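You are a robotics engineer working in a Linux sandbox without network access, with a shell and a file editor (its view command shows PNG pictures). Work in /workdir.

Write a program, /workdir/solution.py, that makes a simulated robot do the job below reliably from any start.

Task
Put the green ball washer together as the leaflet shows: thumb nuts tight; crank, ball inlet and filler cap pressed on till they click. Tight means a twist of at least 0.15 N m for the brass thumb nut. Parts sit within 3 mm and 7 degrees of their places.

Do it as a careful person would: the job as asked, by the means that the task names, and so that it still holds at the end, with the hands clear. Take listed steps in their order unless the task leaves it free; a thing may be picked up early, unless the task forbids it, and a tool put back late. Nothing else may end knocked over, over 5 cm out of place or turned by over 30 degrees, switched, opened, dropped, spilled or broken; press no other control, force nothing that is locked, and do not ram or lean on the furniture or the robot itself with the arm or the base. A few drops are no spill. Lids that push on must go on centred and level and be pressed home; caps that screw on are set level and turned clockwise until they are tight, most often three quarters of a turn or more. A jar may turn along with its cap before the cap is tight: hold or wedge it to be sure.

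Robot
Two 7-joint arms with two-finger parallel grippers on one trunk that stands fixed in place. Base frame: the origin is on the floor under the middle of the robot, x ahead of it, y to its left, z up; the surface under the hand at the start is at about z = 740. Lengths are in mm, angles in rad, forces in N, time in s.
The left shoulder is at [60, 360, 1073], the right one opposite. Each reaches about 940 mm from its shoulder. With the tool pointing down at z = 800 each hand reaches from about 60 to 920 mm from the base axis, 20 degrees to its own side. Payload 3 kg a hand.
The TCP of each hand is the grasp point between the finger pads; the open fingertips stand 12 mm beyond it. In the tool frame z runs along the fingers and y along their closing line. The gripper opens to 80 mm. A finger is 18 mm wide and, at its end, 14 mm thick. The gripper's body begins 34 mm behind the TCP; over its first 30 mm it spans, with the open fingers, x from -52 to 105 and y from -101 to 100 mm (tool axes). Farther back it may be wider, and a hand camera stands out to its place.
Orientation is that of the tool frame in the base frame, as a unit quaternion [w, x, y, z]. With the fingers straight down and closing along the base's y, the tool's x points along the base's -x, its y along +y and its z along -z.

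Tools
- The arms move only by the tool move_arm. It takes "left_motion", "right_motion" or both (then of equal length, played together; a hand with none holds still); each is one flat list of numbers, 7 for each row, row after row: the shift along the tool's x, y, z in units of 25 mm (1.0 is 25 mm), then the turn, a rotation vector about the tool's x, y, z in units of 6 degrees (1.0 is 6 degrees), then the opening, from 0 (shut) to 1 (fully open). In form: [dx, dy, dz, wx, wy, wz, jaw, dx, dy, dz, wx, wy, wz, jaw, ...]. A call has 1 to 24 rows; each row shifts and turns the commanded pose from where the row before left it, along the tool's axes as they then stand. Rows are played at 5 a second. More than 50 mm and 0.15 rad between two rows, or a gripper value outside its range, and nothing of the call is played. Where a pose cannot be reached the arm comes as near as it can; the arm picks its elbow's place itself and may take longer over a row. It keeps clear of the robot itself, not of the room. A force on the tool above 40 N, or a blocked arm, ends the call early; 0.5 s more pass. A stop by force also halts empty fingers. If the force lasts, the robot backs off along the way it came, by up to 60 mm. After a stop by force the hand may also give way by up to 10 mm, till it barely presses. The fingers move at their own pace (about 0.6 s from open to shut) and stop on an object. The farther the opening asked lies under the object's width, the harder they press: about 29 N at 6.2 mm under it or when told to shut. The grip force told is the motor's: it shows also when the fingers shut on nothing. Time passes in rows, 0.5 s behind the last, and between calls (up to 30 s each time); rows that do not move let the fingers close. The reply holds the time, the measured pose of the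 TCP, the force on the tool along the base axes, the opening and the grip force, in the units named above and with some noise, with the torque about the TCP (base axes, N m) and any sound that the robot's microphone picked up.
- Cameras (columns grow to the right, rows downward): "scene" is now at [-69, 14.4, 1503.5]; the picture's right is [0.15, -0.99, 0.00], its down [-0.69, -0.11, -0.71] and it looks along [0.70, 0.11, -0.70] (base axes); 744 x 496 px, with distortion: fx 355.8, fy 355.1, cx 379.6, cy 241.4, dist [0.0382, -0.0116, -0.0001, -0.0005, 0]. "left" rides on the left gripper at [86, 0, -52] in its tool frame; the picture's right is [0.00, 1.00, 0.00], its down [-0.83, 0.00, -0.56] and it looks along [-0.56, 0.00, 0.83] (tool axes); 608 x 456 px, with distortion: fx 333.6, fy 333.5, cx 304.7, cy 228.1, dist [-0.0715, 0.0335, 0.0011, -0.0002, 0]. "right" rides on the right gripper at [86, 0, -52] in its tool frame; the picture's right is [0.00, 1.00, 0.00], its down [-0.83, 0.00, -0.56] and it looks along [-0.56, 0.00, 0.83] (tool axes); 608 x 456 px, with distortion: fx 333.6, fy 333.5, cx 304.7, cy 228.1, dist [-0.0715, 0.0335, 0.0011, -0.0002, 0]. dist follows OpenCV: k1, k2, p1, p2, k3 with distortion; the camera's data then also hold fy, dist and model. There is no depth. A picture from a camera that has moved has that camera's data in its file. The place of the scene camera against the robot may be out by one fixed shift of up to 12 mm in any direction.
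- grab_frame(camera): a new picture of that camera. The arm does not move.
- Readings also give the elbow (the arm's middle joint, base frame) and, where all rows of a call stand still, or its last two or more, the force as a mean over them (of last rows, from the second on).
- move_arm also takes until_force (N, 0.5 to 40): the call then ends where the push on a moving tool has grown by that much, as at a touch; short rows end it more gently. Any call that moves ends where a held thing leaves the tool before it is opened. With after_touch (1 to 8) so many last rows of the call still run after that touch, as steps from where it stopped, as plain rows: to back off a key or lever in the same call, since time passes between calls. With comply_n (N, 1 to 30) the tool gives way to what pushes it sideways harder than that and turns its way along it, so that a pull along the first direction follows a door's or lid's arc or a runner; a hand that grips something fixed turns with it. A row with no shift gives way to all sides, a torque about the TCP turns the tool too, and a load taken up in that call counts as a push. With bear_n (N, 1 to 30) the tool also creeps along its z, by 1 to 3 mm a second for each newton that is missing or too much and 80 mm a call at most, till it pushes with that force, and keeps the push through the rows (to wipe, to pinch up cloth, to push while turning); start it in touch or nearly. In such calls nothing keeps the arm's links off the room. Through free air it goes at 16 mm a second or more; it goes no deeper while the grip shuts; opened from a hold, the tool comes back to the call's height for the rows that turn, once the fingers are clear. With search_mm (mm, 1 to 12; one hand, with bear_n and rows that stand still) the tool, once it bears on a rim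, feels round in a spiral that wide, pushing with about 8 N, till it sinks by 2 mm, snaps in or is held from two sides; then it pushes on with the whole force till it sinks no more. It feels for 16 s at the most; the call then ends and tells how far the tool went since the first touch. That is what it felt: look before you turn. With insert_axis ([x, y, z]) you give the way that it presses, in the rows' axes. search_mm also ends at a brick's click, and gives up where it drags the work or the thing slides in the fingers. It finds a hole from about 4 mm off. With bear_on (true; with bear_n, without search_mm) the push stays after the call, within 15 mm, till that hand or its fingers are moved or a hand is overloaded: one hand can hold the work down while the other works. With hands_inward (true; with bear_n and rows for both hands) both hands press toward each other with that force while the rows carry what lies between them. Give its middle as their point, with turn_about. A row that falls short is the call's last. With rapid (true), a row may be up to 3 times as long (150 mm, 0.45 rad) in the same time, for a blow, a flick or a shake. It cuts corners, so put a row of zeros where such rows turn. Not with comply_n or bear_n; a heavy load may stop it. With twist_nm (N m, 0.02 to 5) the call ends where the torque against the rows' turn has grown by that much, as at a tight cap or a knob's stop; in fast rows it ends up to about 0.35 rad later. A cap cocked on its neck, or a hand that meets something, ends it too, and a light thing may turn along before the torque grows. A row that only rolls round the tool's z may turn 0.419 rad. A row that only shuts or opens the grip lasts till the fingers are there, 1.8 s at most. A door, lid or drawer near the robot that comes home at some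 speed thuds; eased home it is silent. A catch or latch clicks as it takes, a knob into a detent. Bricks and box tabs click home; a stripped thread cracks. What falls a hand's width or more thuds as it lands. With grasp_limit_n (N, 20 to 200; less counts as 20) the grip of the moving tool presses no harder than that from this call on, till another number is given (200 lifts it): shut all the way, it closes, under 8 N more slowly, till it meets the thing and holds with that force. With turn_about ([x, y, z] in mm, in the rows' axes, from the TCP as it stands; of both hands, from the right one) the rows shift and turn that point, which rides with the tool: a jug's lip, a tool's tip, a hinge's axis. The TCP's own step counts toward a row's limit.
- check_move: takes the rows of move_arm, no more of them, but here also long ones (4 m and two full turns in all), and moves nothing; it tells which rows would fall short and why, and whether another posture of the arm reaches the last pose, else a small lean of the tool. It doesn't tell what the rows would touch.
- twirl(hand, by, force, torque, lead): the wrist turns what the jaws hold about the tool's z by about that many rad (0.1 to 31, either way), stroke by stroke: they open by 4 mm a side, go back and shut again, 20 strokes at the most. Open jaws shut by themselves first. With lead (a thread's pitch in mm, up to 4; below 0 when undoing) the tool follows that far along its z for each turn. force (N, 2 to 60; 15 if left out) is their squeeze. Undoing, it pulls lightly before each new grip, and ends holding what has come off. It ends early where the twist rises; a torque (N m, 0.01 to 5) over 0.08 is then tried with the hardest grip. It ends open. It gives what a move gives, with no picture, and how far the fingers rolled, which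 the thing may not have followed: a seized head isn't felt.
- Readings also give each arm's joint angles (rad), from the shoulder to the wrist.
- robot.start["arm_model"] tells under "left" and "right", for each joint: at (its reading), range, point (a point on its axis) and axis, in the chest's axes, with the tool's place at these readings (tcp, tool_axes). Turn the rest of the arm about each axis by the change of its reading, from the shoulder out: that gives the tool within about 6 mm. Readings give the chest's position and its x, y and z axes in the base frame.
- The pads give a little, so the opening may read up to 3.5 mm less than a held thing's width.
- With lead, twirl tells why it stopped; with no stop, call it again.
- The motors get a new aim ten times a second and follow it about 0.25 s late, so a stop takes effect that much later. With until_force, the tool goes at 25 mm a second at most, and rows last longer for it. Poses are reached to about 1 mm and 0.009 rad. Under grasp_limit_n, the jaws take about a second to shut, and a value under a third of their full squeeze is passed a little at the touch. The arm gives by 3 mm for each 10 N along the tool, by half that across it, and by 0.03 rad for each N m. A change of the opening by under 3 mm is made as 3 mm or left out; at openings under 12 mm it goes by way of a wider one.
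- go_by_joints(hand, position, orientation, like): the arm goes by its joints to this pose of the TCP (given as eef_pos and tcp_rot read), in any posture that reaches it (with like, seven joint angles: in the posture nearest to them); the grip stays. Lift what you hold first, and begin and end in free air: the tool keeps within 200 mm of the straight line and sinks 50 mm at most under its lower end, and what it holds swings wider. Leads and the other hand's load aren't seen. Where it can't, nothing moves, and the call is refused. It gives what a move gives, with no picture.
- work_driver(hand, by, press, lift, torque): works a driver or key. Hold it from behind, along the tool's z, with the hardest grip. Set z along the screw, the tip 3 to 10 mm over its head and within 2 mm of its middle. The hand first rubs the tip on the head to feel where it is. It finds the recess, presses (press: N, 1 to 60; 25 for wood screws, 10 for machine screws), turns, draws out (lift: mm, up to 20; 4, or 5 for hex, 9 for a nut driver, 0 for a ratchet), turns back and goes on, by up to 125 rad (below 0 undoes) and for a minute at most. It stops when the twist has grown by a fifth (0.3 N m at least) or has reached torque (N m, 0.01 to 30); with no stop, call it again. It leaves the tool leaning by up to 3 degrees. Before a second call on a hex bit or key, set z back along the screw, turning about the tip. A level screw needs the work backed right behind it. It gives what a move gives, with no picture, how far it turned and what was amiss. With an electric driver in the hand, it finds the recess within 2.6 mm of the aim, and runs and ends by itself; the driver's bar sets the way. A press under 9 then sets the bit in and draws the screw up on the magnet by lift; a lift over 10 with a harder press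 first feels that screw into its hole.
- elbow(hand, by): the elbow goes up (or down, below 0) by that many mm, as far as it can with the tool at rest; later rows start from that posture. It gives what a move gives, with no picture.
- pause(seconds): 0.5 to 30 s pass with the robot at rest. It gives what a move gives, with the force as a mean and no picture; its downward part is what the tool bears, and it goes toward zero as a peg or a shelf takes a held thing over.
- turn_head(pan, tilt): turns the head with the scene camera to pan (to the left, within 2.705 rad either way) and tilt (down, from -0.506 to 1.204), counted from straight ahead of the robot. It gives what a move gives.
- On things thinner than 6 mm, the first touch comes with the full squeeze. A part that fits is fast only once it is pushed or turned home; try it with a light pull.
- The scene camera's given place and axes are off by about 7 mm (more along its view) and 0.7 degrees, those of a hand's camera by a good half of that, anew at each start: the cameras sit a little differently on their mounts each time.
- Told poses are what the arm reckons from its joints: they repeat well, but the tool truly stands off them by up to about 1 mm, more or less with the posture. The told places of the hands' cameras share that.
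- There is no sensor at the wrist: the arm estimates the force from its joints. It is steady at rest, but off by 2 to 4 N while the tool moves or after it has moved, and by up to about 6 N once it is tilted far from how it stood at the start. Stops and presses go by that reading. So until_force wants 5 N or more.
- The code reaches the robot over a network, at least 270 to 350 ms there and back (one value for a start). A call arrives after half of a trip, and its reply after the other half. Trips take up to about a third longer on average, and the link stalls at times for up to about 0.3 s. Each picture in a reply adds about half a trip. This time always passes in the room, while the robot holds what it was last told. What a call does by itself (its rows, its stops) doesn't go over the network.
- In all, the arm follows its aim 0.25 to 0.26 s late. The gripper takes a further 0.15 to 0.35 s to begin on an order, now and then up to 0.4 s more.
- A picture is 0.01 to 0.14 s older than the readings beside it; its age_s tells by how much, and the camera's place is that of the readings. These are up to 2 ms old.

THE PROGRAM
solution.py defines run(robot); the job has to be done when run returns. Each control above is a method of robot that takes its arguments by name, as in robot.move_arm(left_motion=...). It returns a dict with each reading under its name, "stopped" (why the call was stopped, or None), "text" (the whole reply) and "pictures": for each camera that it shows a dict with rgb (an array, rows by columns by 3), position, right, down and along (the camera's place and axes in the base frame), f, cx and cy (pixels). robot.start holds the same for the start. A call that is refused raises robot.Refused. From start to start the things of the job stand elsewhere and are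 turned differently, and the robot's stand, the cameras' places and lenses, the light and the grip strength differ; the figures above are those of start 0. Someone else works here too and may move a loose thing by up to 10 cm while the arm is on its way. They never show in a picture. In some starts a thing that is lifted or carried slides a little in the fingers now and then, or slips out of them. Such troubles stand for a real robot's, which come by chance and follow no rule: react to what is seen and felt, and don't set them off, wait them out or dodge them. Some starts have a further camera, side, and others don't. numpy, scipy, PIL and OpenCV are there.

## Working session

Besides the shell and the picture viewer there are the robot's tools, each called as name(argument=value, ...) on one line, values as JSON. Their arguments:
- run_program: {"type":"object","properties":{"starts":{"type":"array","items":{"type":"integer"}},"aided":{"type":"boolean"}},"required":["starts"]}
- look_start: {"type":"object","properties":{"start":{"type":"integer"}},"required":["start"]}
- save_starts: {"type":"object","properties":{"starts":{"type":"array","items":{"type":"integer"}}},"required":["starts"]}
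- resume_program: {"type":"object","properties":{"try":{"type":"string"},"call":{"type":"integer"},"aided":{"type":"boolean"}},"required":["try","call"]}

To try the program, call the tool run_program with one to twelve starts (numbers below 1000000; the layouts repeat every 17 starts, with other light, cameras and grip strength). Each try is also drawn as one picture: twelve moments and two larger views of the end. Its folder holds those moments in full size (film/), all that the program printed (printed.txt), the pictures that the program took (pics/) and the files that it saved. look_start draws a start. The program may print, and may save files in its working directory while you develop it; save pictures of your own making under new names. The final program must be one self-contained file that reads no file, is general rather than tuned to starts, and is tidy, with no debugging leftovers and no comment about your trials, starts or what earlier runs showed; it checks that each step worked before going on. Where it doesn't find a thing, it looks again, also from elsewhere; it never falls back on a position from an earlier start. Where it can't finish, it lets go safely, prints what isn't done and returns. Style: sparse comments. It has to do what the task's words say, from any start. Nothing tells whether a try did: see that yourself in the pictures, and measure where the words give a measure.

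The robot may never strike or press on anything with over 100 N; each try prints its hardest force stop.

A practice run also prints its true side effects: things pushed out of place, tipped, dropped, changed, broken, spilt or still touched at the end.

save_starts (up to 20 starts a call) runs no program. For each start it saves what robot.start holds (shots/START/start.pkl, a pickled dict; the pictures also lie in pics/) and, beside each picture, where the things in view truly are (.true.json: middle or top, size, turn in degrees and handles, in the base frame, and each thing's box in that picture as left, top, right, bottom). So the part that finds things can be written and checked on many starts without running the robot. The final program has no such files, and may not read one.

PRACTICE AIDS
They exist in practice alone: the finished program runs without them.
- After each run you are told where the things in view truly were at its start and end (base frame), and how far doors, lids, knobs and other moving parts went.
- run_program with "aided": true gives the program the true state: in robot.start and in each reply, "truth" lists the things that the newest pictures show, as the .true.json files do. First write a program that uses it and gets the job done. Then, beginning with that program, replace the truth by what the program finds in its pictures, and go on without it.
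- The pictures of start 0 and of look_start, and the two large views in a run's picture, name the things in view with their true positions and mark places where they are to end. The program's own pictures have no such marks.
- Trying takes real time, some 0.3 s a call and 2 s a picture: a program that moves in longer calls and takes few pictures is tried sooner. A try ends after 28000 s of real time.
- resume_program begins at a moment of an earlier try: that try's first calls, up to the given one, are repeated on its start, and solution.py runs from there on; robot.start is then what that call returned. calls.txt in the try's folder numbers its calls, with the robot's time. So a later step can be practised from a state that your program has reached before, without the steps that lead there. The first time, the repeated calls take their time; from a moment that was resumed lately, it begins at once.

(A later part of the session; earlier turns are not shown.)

```bash
cd /workdir; ls; ls src dev; wc -l src/*.py
```

```text
dev
pics
runs
shots
solution.py
src
src_bak1
src_bak2
src_bak3
start0
v
dev:
ba.py
base.py
build.py
dims.py
ex1.py
harness.py
inhand.py
kin.py
leaflets.pkl
lib.py
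log.sh
map.py
mont.py
motion.py
names.py
q1.py
q2.py
q3.py
q4.py
q5.py
q6.py
show.py
src_old
sub.py
sum.py
t.py
t2.py
tools.py
tp.py
truth.py
x1.py
x2.py
x3.py
x4.py
x5.py
x6.py
x7.py
x8.py
x9.py

src:
a_geom.py
b_models.py
c_vision.py
d_kit.py
e_find.py
f_arm.py
g_bench.py
h_plan.py
i_job.py
  237 src/a_geom.py
  174 src/b_models.py
  216 src/c_vision.py
  179 src/d_kit.py
  195 src/e_find.py
  164 src/f_arm.py
  305 src/g_bench.py
  130 src/h_plan.py
  355 src/i_job.py
 1955 total
```

```bash
cd /workdir; cat src/a_*.py src/b_*.py
```

```text
"""Assembles the green ball washer with two arms and their hand cameras."""
import re
from collections import Counter, namedtuple
from functools import cached_property, lru_cache

import cv2
import numpy as np
from scipy.optimize import least_squares
from scipy.spatial import Delaunay, cKDTree
from scipy.spatial.distance import cdist
from scipy.spatial.transform import Rotation

X, Y, Z = np.eye(3)
inv = np.linalg.inv
rad = np.radians


# ---------------------------------------------------------------- poses

def unit(v):
    return v / np.maximum(np.linalg.norm(v, axis=-1, keepdims=True), 1e-9)


def shift(x=0.0, y=0.0, z=0.0):
    T = np.eye(4)
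    T[:3, 3] = x, y, z
    return T


def turn(vector):
    T = np.eye(4)
    T[:3, :3] = cv2.Rodrigues(np.asarray(vector, float))[0]
    return T


def rx(deg):
    return turn(X * rad(deg))


def ry(deg):
    return turn(Y * rad(deg))


def rz(deg):
    return turn(Z * rad(deg))


def twist(v):
    """A small motion: three shifts in mm, then a rotation vector in degrees."""
    return shift(*v[:3]) @ turn(rad(v[3:6]))


def twists(*axes):
    """All small motions made of the values given for each of the six numbers."""
    v = np.stack(np.meshgrid(*axes, indexing='ij'), -1).reshape(-1, 6).astype(float)
    T = np.tile(np.eye(4), (len(v), 1, 1))
    T[:, :3, :3], T[:, :3, 3] = Rotation.from_rotvec(rad(v[:, 3:])).as_matrix(), v[:, :3]
    return T


def spread(most, step):
    return np.arange(-round(most / step), round(most / step) + 1) * step


def pose_of(position, axes):
    u, _, vt = np.linalg.svd(np.asarray(axes, float))
    T = shift(*position)
    T[:3, :3] = u @ vt
    return T


def distance(A, B):
    return np.linalg.norm(A[:3, 3] - B[:3, 3])


def rotvec(T):
    return Rotation.from_matrix(T[:3, :3]).as_rotvec()


def angle(A, B):
    return np.degrees(np.linalg.norm(rotvec(inv(A) @ B)))


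def apply(T, points):
    return points @ T[:3, :3].T + T[:3, 3]


def placed(T, position):
    T = T.copy()
    T[:3, 3] = position
    return T


def between(A, B, part):
    return placed(A @ turn(rotvec(inv(A) @ B) * part), A[:3, 3] + (B[:3, 3] - A[:3, 3]) * part)


def heading(T):
    return np.degrees(np.arctan2(T[1, 0] - T[0, 1], T[0, 0] + T[1, 1]))


DOWN = ry(180)
ALONG_X = np.array([[0, 0, 1, 0], [1, 0, 0, 0], [0, 1, 0, 0], [0, 0, 0, 1.0]])
ALONG_Y = np.array([[1, 0, 0, 0], [0, 0, 1, 0], [0, 1, 0, 0], [0, 0, 0, 1.0]])


# ---------------------------------------------------------------- solids

def arc(x, y, radius, start=0.0, stop=360.0, count=24, closed=False):
    a = rad(np.linspace(start, stop, count, endpoint=closed))
    return np.c_[x + radius * np.cos(a), y + radius * np.sin(a)]


class Solid:
    """A union of convex prisms, with points sampled on its edges and its skin."""

    def __init__(self, step=2.0, bevel=0.3):
        self.step, self.bevel = step, bevel
        self.hulls, self.bounds, self.colours, self.prints, self.lines, self.patches = ([] for _ in range(6))

    def add_edge(self, T, a, b, n1, n2, radius, kind=0):
        count = max(1, round(np.linalg.norm(b - a) / self.step))
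        points = apply(T, a + np.outer((np.arange(count) + 0.5) / count, b - a))
        rest = np.r_[(np.array([unit(b - a), n1, n2]) @ T[:3, :3].T).ravel(), radius, kind]
        self.lines.append(np.c_[points, np.tile(rest, (count, 1))])

    def prism(self, outline, low, high, colour, T=np.eye(4), bevel=None, edges=True):
        bevel = self.bevel if bevel is None else bevel
        a = np.c_[np.array(outline, float), np.zeros(len(outline))]
        if np.cross(a, np.roll(a, -1, 0))[:, 2].sum() < 0:
            a = a[::-1]
        b = np.roll(a, -1, 0)
        out = unit(np.cross(b - a, Z))
        normals = np.r_[out, [Z, -Z]] @ T[:3, :3].T
        offsets = np.r_[(out * a).sum(1), high, -low] + normals @ T[:3, 3]
        self.hulls.append((normals, offsets))
        self.bounds.append(apply(T, np.r_[a + low * Z, a + high * Z]))
        self.colours.append(colour)
        levels = np.linspace(low, high, max(2, round((high - low) / self.step)) * 2 + 1)[1::2]
        for i in range(len(a)):
            count = max(1, round(np.linalg.norm(b[i] - a[i]) / self.step))
            row = a[i] + np.outer((np.arange(count) + 0.5) / count, b[i] - a[i])
            self.add_skin(T, (row[:, None] + levels[:, None] * Z).reshape(-1, 3), out[i], colour)
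            if edges:
                self.add_edge(T, a[i] + high * Z, b[i] + high * Z, out[i], Z, bevel)
                self.add_edge(T, a[i] + low * Z, b[i] + low * Z, out[i], -Z, bevel)
                smooth = out[i] @ out[i - 1] > 0.9
                self.add_edge(T, a[i] + low * Z, a[i] + high * Z, out[i - 1], out[i], bevel, kind=smooth)
        axes = [np.linspace(p, q, max(1, round((q - p) / self.step)) * 2 + 1)[1::2]
                for p, q in zip(a.min(0), a.max(0))]
        grid = np.stack(np.meshgrid(*axes), -1).reshape(-1, 3)
        grid = grid[(grid @ out.T < (out * a).sum(1)).all(1)]
        self.add_skin(T, grid + high * Z, Z, colour)
        self.add_skin(T, grid + low * Z, -Z, colour)

    def add_skin(self, T, points, normal, colour):
        self.patches.append(np.c_[apply(T, points), np.tile(np.r_[T[:3, :3] @ normal, colour], (len(points), 1))])

    def box(self, x0, x1, y0, y1, z0, z1, colour, **how):
        self.prism([(x0, y0), (x1, y0), (x1, y1), (x0, y1)], z0, z1, colour, **how)

    def rod(self, x, y, radius, low, high, colour, **how):
        self.prism(arc(x, y, radius * 1.003, count=28), low, high, colour, **how)

    def tube(self, inner, outer, low, high, colour):
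        a, b = arc(0, 0, inner * 1.002, count=32), arc(0, 0, outer * 1.002, count=32)
        for i in range(32):
            self.prism([a[i], b[i], b[i - 1], a[i - 1]], low, high, colour, edges=False)
            for ring, sign in ((a, -1), (b, 1)):
                p, q, r = np.c_[ring[[i - 2, i - 1, i]], np.zeros(3)]
                before, out = sign * unit(p + q), sign * unit(q + r)
                self.add_edge(np.eye(4), q + high * Z, r + high * Z, out, Z, self.bevel)
                self.add_edge(np.eye(4), q + low * Z, r + low * Z, out, -Z, self.bevel)
                if sign > 0:
                    self.add_edge(np.eye(4), q + low * Z, q + high * Z, before, out, self.bevel, kind=1)

    def mark(self, outline, level, T=np.eye(4), side=1, colour=None):
        """An outline on a flat face: the rim of a hole or the border of a print."""
        a = np.c_[np.array(outline, float), np.full(len(outline), level)]
        for p, q in zip(a, np.roll(a, -1, 0)):
            self.add_edge(T, p, q, side * Z, side * Z, 0.0, kind=2)
        if colour:
            self.prints.append((apply(T, a), side * T[:3, 2], colour))

    def depth(self, points):
        """About how far points lie outside the solid; negative inside."""
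        return np.maximum.reduceat(points @ self.normals.T - self.offsets, self.first, axis=1).min(1)

    def finish(self):
        self.normals = np.concatenate([h[0] for h in self.hulls]).astype(np.float32)
        self.offsets = np.concatenate([h[1] for h in self.hulls]).astype(np.float32)
        self.first = np.cumsum([0] + [len(h[1]) for h in self.hulls[:-1]])
        self.corners = np.concatenate(self.bounds)
        self.cuts = np.cumsum([len(b) for b in self.bounds])[:-1]
        self.middle = (self.corners.min(0) + self.corners.max(0)) / 2
        self.radius = np.linalg.norm(self.corners - self.middle, axis=1).max()
        e = np.concatenate(self.lines or [np.zeros((0, 14))])
        p, n1, n2 = e[:, :3], e[:, 6:9], e[:, 9:12]
        free = self.depth(p + 0.02 * (n1 + n2)) > 0
        for a, b in ((n1, n2), (n2, n1)):
            free &= self.depth(p + 0.02 * a - 0.1 * unit(b - a * (a * b).sum(1, keepdims=True))) > 0
        self.edges = e[free | (e[:, 13] == 2)]
        skin = np.concatenate(self.patches)
        self.skin = skin[self.depth(skin[:, :3] + 0.1 * skin[:, 3:6]) > 0]
        cloud = np.r_[self.edges[:, :3], self.skin[:, :3]]
        self.cloud = cloud[np.unique(np.floor(cloud / 3.5), axis=0, return_index=True)[1]].astype(np.float32)
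        return self

    def hides(self, eye, points):
        """Which points the solid covers as seen from the eye."""
        near = (self.normals @ eye - self.offsets).astype(np.float32)
        rate = (points - eye).astype(np.float32) @ self.normals.T
        rate[np.abs(rate) < 1e-6] = 1e-6
        at = -near / rate
        enter = np.maximum.reduceat(np.where(rate < 0, at, 0), self.first, axis=1)
        leave = np.minimum.reduceat(np.where(rate > 0, at, 1), self.first, axis=1)
        return (enter < leave).any(1)

    def seen_edges(self, eye):
        """Visible edge points, their directions, and how rounded they look (0 for outlines and marks)."""
        e = self.edges
        f1, f2 = (((eye - e[:, :3]) * e[:, k:k + 3]).sum(1) > 0 for k in (6, 9))
        rim = f1 != f2
        keep = rim | (f1 & (e[:, 13] != 1))
        e, rim = e[keep], rim[keep]
        p, along, n1, n2, radius = e[:, :3], e[:, 3:6], e[:, 6:9], e[:, 9:12], e[:, 12:13]
        side = unit(np.cross(along, eye - p))
        out = np.where(rim[:, None], side * np.sign((side * (n1 + n2)).sum(1, keepdims=True)), unit(n1 + n2))
        free = ~self.hides(eye, p + 0.1 * out + 0.3 * unit(eye - p))
        p = p + radius * (out - (n1 + n2) / (1 + (n1 * n2).sum(1, keepdims=True)))
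        return p[free], along[free], np.where(rim, 0, radius[:, 0])[free]

    def seen_skin(self, eye, most=400):
        s = self.skin[(unit(eye - self.skin[:, :3]) * self.skin[:, 3:6]).sum(1) > 0.15]
        s = s[np.linspace(0, len(s) - 1, min(most, len(s))).astype(int)]
        return s[~self.hides(eye, s[:, :3] + 0.2 * s[:, 3:6])]

# ---------------------------------------------------------------- shapes, in mm: x away from the robot, y left, z up

TABLE, GREEN, BLUE, YELLOW, RED, BLACK, PALE, WOOD, SLATE = range(9)


def make_tub():
    s = Solid(4.0, 0.2)
    s.box(-97.8, 97.8, -71.5, 71.5, 0, 8.5, GREEN, bevel=2)
    for a in (1, -1):
        s.box(a * 85, a * 90, -55, 55, 8.5, 99, GREEN, bevel=1)
        s.box(a * 70, a * 85, -30, 30, 8.5, 37.2, GREEN, bevel=1.5)
        wall = sorted((a * 50, a * 55))
        s.box(-12.2, 12.2, *wall, 8.5, 51, GREEN)
        for b in (1, -1):
            s.prism([(b * 12.2, 8.5), (b * 85, 8.5), (b * 85, 99), (b * 14.2, 99), (b * 12.2, 97)], *wall, GREEN, ALONG_Y)
            s.box(b * 66, b * 84, a * 55, a * 72, 83, 97.5, GREEN, bevel=1.5)
            s.rod(b * 75, a * 63, 3, 97.5, 116, PALE, bevel=1)
            s.box(a * 76.6, a * 85, b * 25.7, b * 30, 37.2, 75, GREEN)
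            s.box(a * 76.6, a * 78.6, b * 20.7, b * 25.7, 37.2, 75, GREEN)
    s.mark([(-30.3, 35), (30.3, 35), (30.3, 86), (-30.3, 86)], -90.2, ALONG_X, side=-1, colour=YELLOW)
    return s.finish()


def make_bearing(height, colour, level):
    s = Solid(1.5, 0.3)
    groove = arc(0, 0, 5.6, 0, 180, 7, closed=True)
    for (x0, z0), (x1, z1) in zip(groove, groove[1:]):
        s.prism([(x0, level(z0)), (x1, level(z1)), (x1, level(height)), (x0, level(height))], -6.9, 6.9, colour, ALONG_Y)
    for a in (1, -1):
        s.box(a * 5.6, a * 11.5, -6.9, 6.9, 0, height, colour)
        for b in (1, -1):
            s.box(a * 11.5, a * 16.8, b * 3.1, b * 6.9, 0, height, colour)
    return s.finish()


def make_pad():
    s = Solid(2.0, 0.4)
    s.box(-2, 2, -25, 25, 0, 60, SLATE)
    s.box(-16, -2, -18.3, 18.3, 1.2, 45.4, BLUE, bevel=1)
    return s.finish()


def make_roller():
    s = Solid(2.0, 0.3)
    for low, high in ((-81.5, -22), (22, 61)):
        s.rod(0, 0, 5, low, high, PALE, T=ALONG_Y)
    for y in (42.3, -42.3, -66.3):
        s.rod(0, 0, 8, y - 2.1, y + 2.1, PALE, T=ALONG_Y)
    s.rod(0, 0, 25.7, -22, 22, PALE, T=ALONG_Y, bevel=1.5)
    return s.finish()


def make_crank():
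    s = Solid(1.5, 0.5)
    s.rod(0, 0, 10, -16, 0, PALE, T=ALONG_Y)
    plate = np.r_[arc(6, 5.6, 4, 0, 90, 5, True), arc(-6, 5.6, 4, 90, 180, 5, True), arc(0, -42, 10, 180, 360, 13, True)]
    s.prism(plate, -20.4, -16, PALE, ALONG_Y)
    s.rod(0, -42, 8.3, -24.4, -20.4, RED, T=ALONG_Y, edges=False)
    s.rod(0, -42, 9.7, -54.3, -24.4, RED, T=ALONG_Y, bevel=1.6)
    s.mark(arc(0, 0, 5.25), 0, ALONG_Y)
    return s.finish()


def make_lid():
    s = Solid(3.0, 0.5)
    corners = ((1, 1, 0), (-1, 1, 90), (-1, -1, 180), (1, -1, 270))
    s.prism(np.concatenate([arc(a * 83, b * 66, 8, t, t + 90, 5, True) for a, b, t in corners]), 0, 5, GREEN)
    s.box(-1, 13, -35.3, 35.3, 5, 25, GREEN)
    s.mark([(3.6, -30.5), (8.3, -30.5), (8.3, 30.5), (3.6, 30.5)], 25)
    s.mark(arc(-47, 0, 25.3, count=48), 5)
    s.mark(arc(55, 0, 10.7), 5)
    for a, b, _ in corners:
        s.mark(arc(a * 75, b * 63, 3.6, count=12), 5)
    return s.finish()


def make_nut():
    s = Solid(1.5, 1.2)
    s.rod(0, 0, 11, 0, 12, YELLOW)
    s.mark(arc(0, 0, 3.5, count=14), 12)
    s.mark(arc(0, 0, 3.5, count=14), 0, side=-1)
    return s.finish()


def make_inlet():
    s = Solid(3.0, 0.5)
    s.tube(26.3, 29, 7, 31, YELLOW)
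    s.tube(22, 24.8, 0, 7, YELLOW)
    return s.finish()


def make_cap():
    s = Solid(1.5, 2.0)
    s.rod(0, 0, 15, 7, 20, BLUE)
    s.rod(0, 0, 10, 0, 7, BLUE)
    return s.finish()


def make_sign():
    s = Solid(2.0, 0.4)
    s.box(-2, 2, -30, 30, 0, 70, PALE)
    s.mark([(3.5, 44.4), (-18.1, 54), (3.5, 63.4)], -2.1, ALONG_X, side=-1, colour=RED)
    return s.finish()


def make_rest(colour, *boxes):
    s = Solid(4.0)
    for box in boxes:
        s.box(*box, colour, edges=False)
    return s.finish()


def make_leaflet():
    s = Solid(8.0)
    s.box(0, 4, -210, 210, 0, 302, PALE, T=ry(25), edges=False)
    s.mark([(-210, 0), (210, 0), (210, 302), (-210, 302)], 0, ry(25) @ ALONG_X, side=-1)
    return s.finish()


def make_finger():
    """What a finger may hide, with y counted from its pad's face."""
    s = Solid(8.0)
    s.box(-10.8, 10.8, -0.5, 15, -6.3, 10.3, BLACK, edges=False)
    s.prism([(7, -5), (16, -5), (30, -22), (30, -36), (8, -36)], -11.5, 11.5, BLACK, ALONG_X, edges=False)
    return s.finish()


def make_finger_marks():
    """The sharp edges of the open fingers' dark pads, as the hand's camera sees them."""
    s = Solid(0.7)
    s.box(-1, 1, -1, 1, 200, 201, BLACK, edges=False)
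    for side in (1, -1):
        for a, b in (((-9.6, 43, -5), (-9.6, 47.5, -5)), ((9.6, 42.5, 9), (9.6, 47.5, 9)),
                     ((9.6, 48.85, -3), (9.6, 48.85, 7)), ((-7.6, 48.85, -5), (7.6, 48.85, -5))):
            s.add_edge(np.eye(4), np.multiply(a, (1, side, 1)), np.multiply(b, (1, side, 1)), X, X, 0.0, kind=2)
    return s.finish()




class Hand:
    """The room that a gripper with its camera, and what it holds, takes up."""

    def __init__(self, opening, load=None):
        plain, half = np.eye(4), opening / 2
        boxes = [(plain, (-20.5, -102, -104), (20.5, 102, -34)), (plain, (-32, -36, -104), (32, 36, -48)),
                 (plain, (-53, -16, -82), (-20, 16, -44)), (plain, (28, -13, -106), (95, 13, -70)),
                 (shift(86, 0, -52) @ ry(-34), (-14, -16, -38), (14, 16, -9)),
                 (plain, (-26, -93, -142), (26, 0, -104)), (plain, (-11, 0, -122), (11, 96, -104))]
        boxes += [(rz(yaw), (-45, -19, -160), (45, 19, -104)) for yaw in (0, 45, 90, 135)]
        for side in (plain, rz(180)):
            boxes += [(side, (-9.5, half, -6), (9.5, half + 14, 12)), (side, (-10.5, half, -16), (10.5, half + 21, -6)),
                      (side, (-10.5, half, -34), (10.5, half + 27, -16))]
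        if load:
            boxes.append((load[1], load[0].corners.min(0), load[0].corners.max(0)))
        frames = [T @ shift(*np.add(low, high) / 2) for T, low, high in boxes]
        self.halves = np.float32([np.subtract(high, low) / 2 for _, low, high in boxes])
        self.axes = np.concatenate([T[:3, :3] for T in frames], 1).astype(np.float32)
        self.offsets = np.concatenate([T[:3, 3] @ T[:3, :3] for T in frames]).astype(np.float32)
        signs = np.array(list(np.ndindex(2, 2, 2))) * 2 - 1
        self.corners = np.concatenate([apply(T, signs * h) for T, h in zip(frames, self.halves)])

    def clearance(self, T, cloud, level, most=25.0):
        """The gap between the hand at T and the points of a cloud or the table."""
        points = apply(inv(T).astype(np.float32), cloud)
        points = points[((points > self.corners.min(0) - most) & (points < self.corners.max(0) + most)).all(1)]
        beyond = np.abs(points @ self.axes - self.offsets).reshape(len(points), len(self.halves), 3) - self.halves
        gap = np.sqrt(np.square(np.maximum(beyond, 0)).sum(2).min(initial=most ** 2))
        return min(gap, 2 * (apply(T, self.corners)[:, 2].min() - level))


@lru_cache(None)
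def bare_hand(opening):
    return Hand(min(80, opening))
```

```bash
cd /workdir; cat src/d_*.py src/f_*.py
```

```text
# ---------------------------------------------------------------- the kit

UPRIGHT = np.eye(4)
HALF_TURN = (UPRIGHT, rz(180))
ROUND = tuple(rz(yaw) for yaw in range(0, 360, 15))

# A way to lie on the table: the part's pose, the colour it is then sought by, and what it rests in.
Stand = namedtuple('Stand', 'pose colour rest')


class Kind:
    """A sort of part: its shape, how it may lie (the usual way first) and how it is held.

    grips are sure enough to fit it with; spare grips only serve to move it or turn it over;
    alike are the turns that leave it looking the same.
    """

    def __init__(self, name, solid, count=0, stands=(), grips=(), spare=(), alike=(UPRIGHT,)):
        self.name, self.solid, self.count = name, solid, count
        self.stands, self.grips, self.spare, self.alike = stands, grips, spare, alike

    def headings(self, pose, step):
        """The headings in which it looks different when it lies like that."""
        up = pose[2, :3]
        return np.arange(0, 360 / sum(up @ T[:3, :3] @ up > 0.999 for T in self.alike), step)

    def spins(self, pose):
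        return len(self.headings(pose, 30)) > 1

    def nearest(self, pose, other):
        """Of the poses that look the same as this one, the one nearest to the other."""
        return min((pose @ T for T in self.alike), key=lambda T: angle(T, other))


class Thing:
    """A thing on the table; its state is 'fixed', 'loose', 'held' or 'seated'."""

    def __init__(self, kind, pose, state, rest=None):
        self.kind, self.pose, self.state, self.rest = kind, pose, state, rest
        self.range = np.inf

    @property
    def middle(self):
        return apply(self.pose, self.kind.solid.middle)


class Grip:
    """The tool's pose on a part, the width between the fingers, and how much the grip is shunned.

    In a skewed grip the part may turn as the fingers close.
    """

    def __init__(self, pose, width, cost=0.0, skewed=False):
        self.pose, self.width, self.cost, self.skewed = pose, width, cost, skewed


class Seat:
    """A part's place on the tub.

    entry is how high above it the part first meets the washer, drop how far it may be left
    to slide by itself, short how far from home it may stop till it is pressed or screwed on,
    press the push that it may be given in the fingers to click, aside the way in which it
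    clears its neighbour, and turns are the ways round in which it may sit.
    """

    def __init__(self, name, kind, pose, entry, drop=0.0, short=0.0, press=0.0, way=Z, aside=0 * Z, turns=None):
        self.name, self.kind, self.pose, self.way, self.aside = name, kind, pose, way, aside
        self.entry, self.drop, self.short, self.press = entry, drop, short, press
        self.turns = turns or kind.alike
        self.thing = self.arm = None
        self.fast = self.done = False
        self.searches = 0


def lying(solid, colour, *turns):
    return [Stand(shift(z=-apply(T, solid.corners)[:, 2].min()) @ T, colour, None) for T in (UPRIGHT, *turns)]


def from_above(floor, width, yaws, tilts=spread(30, 10), at=UPRIGHT, cost=0.0):
    """Grips whose fingertips reach down to a height over a place on the part."""
    return [Grip(at @ shift(z=floor + 12 * np.cos(rad(tilt)) + 9.5 * abs(np.sin(rad(tilt)))) @ rz(yaw) @ ry(-tilt) @ DOWN,
                 width, cost + abs(tilt) / 10) for yaw in yaws for tilt in tilts]


def skewed(floor, width, yaws):
    """Grips askew and leaning, for a part that is hemmed in."""
    return [Grip(shift(z=abs(lean) * 0.4) @ grip.pose @ rx(lean), width, grip.cost + 10 + abs(lean), True)
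            for grip in from_above(floor, width, yaws) for lean in (0, -8, 8)]


def all_round(solid, width, at):
    """Grips that close along the y of a place on the part, from every side, with the fingertips short of its far faces."""
    corners = apply(inv(at), solid.corners)
    low, high = corners.min(0) + 1.2, corners.max(0) - 1.2
    grips = []
    for side in (quarter + slant for quarter in range(0, 360, 90) for slant in (0, 18, 33, 42, 48, 57, 72)):
        back, across = ry(side)[:3, 2], 9.5 * np.abs(ry(side)[:3, 0])
        tip = np.where(back > 0.5, np.maximum(-8 * back, low + across), -8 * back)
        tip = np.where(back < -0.5, np.minimum(tip, high - across), tip)
        grips += [Grip(at @ shift(*tip + 12 * back) @ ry(side) @ DOWN @ T, width, 6) for T in HALF_TURN]
    return [grip for grip in grips if bare_hand(width + 9).clearance(grip.pose, solid.cloud, -np.inf) > 2.5]


def pad_kind():
    s = make_pad()
    grips = from_above(46, 50, (0, 180), spread(40, 10)) + from_above(47, 4, (90, -90), cost=4)
    spare = all_round(s, 50, shift(z=42)) + skewed(46, 50, (-15, 15, 165, 195)) + skewed(47, 14, (65, 115, -65, -115))
    return Kind('brush pad', s, 2, lying(s, BLUE, ry(90), ry(-90)), grips, spare)


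def bearing_kind(name, s, grips, floor):
    middle = shift(*s.middle)
    spare = all_round(s, 13.8, middle) + all_round(s, 33.6, middle @ rz(90))
    spare += skewed(floor, 24, (-25, 0, 25)) + skewed(floor, 36, (50, 68, 90, 112, 130))
    return Kind(name, s, 2, lying(s, s.colours[0], rx(90), rx(180), ry(90)), grips, spare, HALF_TURN)


def round_kind(name, s, count, width, level, grips, turns, alike=ROUND):
    return Kind(name, s, count, lying(s, s.colours[0], *turns), grips, all_round(s, width, shift(z=level)), alike)


def roller_kind():
    s = make_roller()
    return Kind('roller', s, 1, [Stand(shift(z=32), PALE, CRADLE), *lying(s, PALE)],
                [Grip(T @ shift(z=18.5) @ DOWN, 44) for T in HALF_TURN], alike=tuple(ry(spin) for spin in range(0, 360, 10)))


def crank_kind():
    s = make_crank()
    grips = [grip for side in (90, -90) for grip in from_above(-7, 19.4, (90, -90), spread(20, 10), shift(0, -39.5, -42) @ ry(side))]
    spare = [grip for side in (90, -90) for grip in from_above(-7, 20.4, (0, 180), at=shift(0, -10.2, 0) @ ry(side), cost=6)]
    return Kind('crank', s, 1, lying(s, RED, ry(-90), ry(90))[1:], grips, spare)


def lid_kind():
    s = make_lid()
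    grips = from_above(8, 70.6, (0, 180), spread(10, 10), shift(6)) + from_above(8, 14, (90, -90), [0], shift(6))
    return Kind('lid', s, 1, lying(s, GREEN), grips)


def sign_kind():
    s = make_sign()
    grips = from_above(50, 60, (0, 180), spread(40, 10)) + from_above(50, 4, (90, -90), cost=4) + all_round(s, 60, shift(z=48))
    return Kind('sign', s, 1, [Stand(shift(z=5), WOOD, STAND), *lying(s, PALE, ry(90), ry(-90))[1:]], grips)


CRADLE = Kind('cradle', make_rest(WOOD, (-33, 33, -41, 41, 0, 5), (15, 23, -41, 41, 5, 11), (-23, -15, -41, 41, 5, 11)))
STAND = Kind('stand', make_rest(WOOD, (-20, 20, -40, 40, 0, 5), (2.5, 9, -40, 40, 5, 22), (-9, -2.5, -40, 40, 5, 22)))
TUB, LEAFLET = Kind('tub', make_tub()), Kind('leaflet', make_leaflet())
PAD, ROLLER, CRANK, LID, SIGN = pad_kind(), roller_kind(), crank_kind(), lid_kind(), sign_kind()
LOWER = bearing_kind('lower bearing', make_bearing(16, PALE, lambda z: 16 - z),
                     from_above(5, 13.8, [0]) + from_above(3, 33.6, [90]) + from_above(8, 33.6, [90], spread(30, 5), cost=5), 3)
UPPER = bearing_kind('upper bearing', make_bearing(31, BLACK, lambda z: z),
                     from_above(15, 13.8, [0], spread(40, 10)) + from_above(17, 33.6, [90]), 14)
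NUT = round_kind('thumb nut', make_nut(), 4, 22, 6,
                 from_above(3, 22, [0], [0]) + from_above(3, 22, [0], (-24, -16, -8, 8, 16, 24), cost=16),
                 [ry(90)], ROUND + tuple(T @ shift(z=12) @ rx(180) for T in ROUND))
INLET = round_kind('ball inlet', make_inlet(), 1, 58, 18, from_above(12, 58, [0], spread(20, 10)), [ry(90), ry(180)])
CAP = round_kind('filler cap', make_cap(), 1, 30, 13, from_above(10, 30, [0]), [ry(90), ry(180)])
PARTS = (LID, ROLLER, SIGN, CRANK, INLET, PAD, CAP, NUT, UPPER, LOWER)
FINGER, FINGER_MARKS = make_finger(), make_finger_marks()


def leaflet_order():
    """The seats in the order of the leaflet's steps."""
    sides = (('right', -1), ('left', 1))
    return [
        *(Seat(f'{end} brush pad', PAD, rz(yaw) @ shift(82, 0, 38.5), 62, drop=24) for end, yaw in (('far', 0), ('near', 180))),
        *(Seat(f'{side} lower bearing', LOWER, shift(0, 52.5 * y, 52), 48, drop=16) for side, y in sides),
        Seat('roller', ROLLER, shift(z=67.4), 38, drop=4),
        *(Seat(f'{side} upper bearing', UPPER, shift(0, 52.5 * y, 68), 32, drop=10, aside=y * Y) for side, y in sides),
        Seat('crank', CRANK, shift(0, -68.4, 67.4) @ ry(-90), 14, short=6, press=12, way=-Y, turns=(UPRIGHT, ry(180))),
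        Seat('lid', LID, shift(z=99.8), 17),
        *(Seat(f'{end} {side} thumb nut', NUT, shift(75 * x, 63 * y, 104.8), 12, short=8.5)
          for end, x in (('near', -1), ('far', 1)) for side, y in sides[::-x]),
        Seat('filler cap', CAP, shift(55, 0, 97.8), 7, short=4, press=25),
        Seat('ball inlet', INLET, shift(-47, 0, 97.8), 7, short=4, press=25),
        Seat('sign', SIGN, shift(5.95, 0, 104.8), 20),
    ]
# ---------------------------------------------------------------- arms

WRIST_BACK, WRIST_ASIDE, WRIST_BALL = 207.0, 88.0, 62.0


class Trouble(Exception):
    """A step did not work out."""


class Chain:
    """The joints of one arm."""

    def __init__(self, model, chest):
        self.rest, self.limits = np.array(model['at']), np.array(model['range'])
        self.limits[3, 0] = 0.48
        self.points = apply(chest, np.array(model['point']))
        self.axes = unit(np.array(model['axis']) @ chest[:3, :3].T)
        self.tool = chest @ pose_of(model['tcp'], np.transpose(model['tool_axes']))

    def frames(self, q):
        turns = Rotation.from_rotvec(((q - self.rest)[..., None] * self.axes).reshape(-1, 3)).as_matrix().reshape(-1, 7, 3, 3)
        R, t, points, axes = np.tile(np.eye(3), (len(q), 1, 1)), np.zeros((len(q), 3)), [], []
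        for i in range(7):
            points.append(R @ self.points[i] + t)
            axes.append(R @ self.axes[i])
            R = R @ turns[:, i]
            t = points[-1] - R @ self.points[i]
        return R @ self.tool[:3, :3], R @ self.tool[:3, 3] + t, np.stack(points, 1), np.stack(axes, 1)

    def pose(self, q):
        R, t, _, _ = self.frames(q[None])
        return pose_of(t[0], R[0])

    def clearance(self, T, cloud):
        """The gap between a cloud and the balls that enclose the wrist and the near end of the forearm."""
        along, neck = T[:3, 2], apply(T, -WRIST_BACK * Z)
        home = self.points[1] - neck
        inward = unit(home - along * (home @ along))
        knuckle, across = neck + WRIST_ASIDE * inward, np.cross(along, inward)
        forearm = unit(self.points[1] + 130 * Z - knuckle)
        centres = [neck + 20 * along, neck - 45 * along, neck + 44 * inward + 12 * along]
        centres += [knuckle + ahead * forearm + aside * across for ahead in (0, 80, 170) for aside in (-65, 0, 65)]
        high = cloud[cloud[:, 2] > np.min(centres, 0)[2] - WRIST_BALL - 30]
        return cdist(high, centres).min(initial=np.inf) - WRIST_BALL

    def solve(self, goals):
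        """Joint angles, elbow up, for each tool pose, and a cost that is infinite where it is out of reach."""
        goals = np.reshape(goals, (-1, 4, 4))
        q = np.tile([0, 0.4, 0, 1.5, 0, 1.2, 0.0], (len(goals), 1))
        away = goals[:, :3, 3] - self.points[0]
        q[:, 0] = np.arctan2(away[:, 1], away[:, 0]) * self.axes[0, 2]
        R, _, _, axes = self.frames(q)
        q[:, 6] = np.arctan2((np.cross(R[..., 0], goals[:, :3, 0]) * axes[:, 6]).sum(1), (R[..., 0] * goals[:, :3, 0]).sum(1))
        free = [0, 1, 3, 4, 5, 6]
        for _ in range(22):
            R, p, points, axes = self.frames(q)
            miss = np.c_[(goals[:, :3, 3] - p) / 300, Rotation.from_matrix(goals[:, :3, :3] @ R.transpose(0, 2, 1)).as_rotvec()]
            J = np.concatenate([np.cross(axes, p[:, None] - points) / 300, axes], 2)[:, free]
            step = np.linalg.solve(J @ J.transpose(0, 2, 1) + 1e-3 * np.eye(6), J @ miss[..., None])[..., 0]
            q[:, free] += step / np.maximum(1, np.abs(step).max(1, keepdims=True) / 0.4)
            q[:, :6] = np.clip(q[:, :6], *self.limits[:6].T)
        q[:, 6] = (q[:, 6] - self.limits[6].mean() + np.pi) % (2 * np.pi) + self.limits[6].mean() - np.pi
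        room = np.minimum(q - self.limits[:, 0], self.limits[:, 1] - q).min(1)
        cost = 40 * np.maximum(0, 0.5 - room) + 2 * np.abs(q[:, 4]) + 0.8 * np.abs(q[:, 6])
        return q, np.where((np.linalg.norm(miss, axis=1) < 0.003) & (room > 0.12), cost, np.inf)


def line(start, goal, speed, turn_rate=38.0):
    """Poses along a straight move, one for each fifth of a second."""
    count = max(1, int(np.ceil(5 * max(distance(start, goal) / speed, angle(start, goal) / turn_rate))))
    steps = np.r_[0.35, 0.7, np.ones(count - 2), 0.7, 0.35] if speed > 40 and count > 1 else np.ones(count)
    return [between(start, goal, part) for part in np.cumsum(steps) / steps.sum()]


class Arm:
    """One arm: what it reads, where its camera sits and what it holds."""

    def __init__(self, robot, name):
        self.robot, self.name = robot, name
        start = robot.start
        self.side = 1 if name == 'left' else -1
        self.chain = Chain(start['arm_model'][name], pose_of(start['chest position'], np.transpose(start['chest axes'])))
        self.read(start)
        self.aim, self.jaw = self.pose, 80.0
        self.mount, self.camera_error = inv(self.pose) @ View(start['pictures'][name]).told, np.eye(4)
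        self.bias = np.zeros(3)
        self.held = self.grip = self.width = self.origin = self.first_look = None
        self.parked = self.clicked = False

    def read(self, reply):
        w, *xyz = reply[self.name + '_tcp_rot']
        self.pose = pose_of(reply[self.name + '_eef_pos'], Rotation.from_quat([*xyz, w]).as_matrix())
        self.force = np.array(reply[self.name + '_wrist_force'])
        self.moment = np.array(reply[self.name + '_moment'])
        self.opening = reply[self.name + '_opening']
        self.joints = np.array(reply[self.name + '_joint angles'])
        if re.search('heard:.*(snap|click)', reply['text']):
            self.clicked = True
        return reply

    def lost_grip(self):
        return self.opening < 0.7 * self.width - 1

    @property
    def hand(self):
        return Hand(max(self.jaw, self.opening), self.held and (self.held.kind.solid, self.grip))

    def play(self, poses, touching=False, **how):
        """Runs through poses, one a row, from the pose last aimed at. Returns why it stopped early, or None."""
        for first in range(0, len(poses), 24):
            path = [self.aim, *poses[first:first + 24]]
            steps = [inv(a) @ b for a, b in zip(path, path[1:])]
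            rows = [float(v) for step in steps for v in (*step[:3, 3] / 25, *rotvec(step) / rad(6), self.jaw / 80)]
            try:
                stopped = self.read(self.robot.move_arm(**{self.name + '_motion': rows}, **how))['stopped']
            except self.robot.Refused as refusal:
                raise Trouble(f'a move was refused: {refusal}') from None
            if stopped:
                fine = [between(a, b, part) for a, b in zip(path, path[1:]) for part in np.linspace(0, 1, 12)]
                near = min(fine, key=lambda T: distance(T, self.pose) + angle(T, self.pose))
                self.aim = near if 'until_force' in how and distance(near, self.pose) < 3 else self.pose
            elif not touching and (distance(path[-1], self.pose) > 6 or angle(path[-1], self.pose) > 5):
                self.aim, stopped = self.pose, 'fell short'
            else:
                self.aim = between(path[-1], self.pose, 0 if touching else 0.4)
            if self.held and ('left the tool' in str(stopped) or self.lost_grip()):
                self.opening = 0.0
                raise Trouble(f'the {self.held.kind.name} slipped out of the fingers')
            if stopped:
                return stopped
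        return None

    def move(self, goal, speed=120.0, **how):
        return self.play(line(self.aim, goal, speed), **how)

    def feel(self, goal, force=12.0, speed=25.0):
        """Moves slowly till a touch; returns how far from the goal it ended."""
        self.move(goal, speed, touching=True, until_force=force)
        return distance(self.pose, goal)

    def search(self, way, width):
        """Feels round on a rim for the hole."""
        self.play([self.aim] * 3, True, bear_n=8, search_mm=width, insert_axis=[float(v) for v in way @ self.aim[:3, :3]])
        self.aim = self.pose

    def rise(self, height):
        clear = shift(z=min(height, 20)) @ self.aim
        self.play(line(self.aim, clear, 30) + line(clear, shift(z=height) @ self.aim, 80))

    def set_jaw(self, opening):
        if opening != self.jaw:
            self.jaw = float(np.clip(opening, 0, 80))
            self.play([self.aim], touching=True)

    def line_up(self, goal, way):
        """Comes to a goal from one side till the reading is in line with it, since the arm sticks in tiny moves."""
        aim = goal
        for _ in range(4):
            back = shift(*5 * way) @ aim
            self.play(line(self.aim, back, 25) + line(back, aim, 25), touching=True)
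            miss = np.cross(way, np.cross((goal - self.pose)[:3, 3], way))
            if np.linalg.norm(miss) < 0.35:
                break
            aim = shift(*0.7 * miss) @ aim
```

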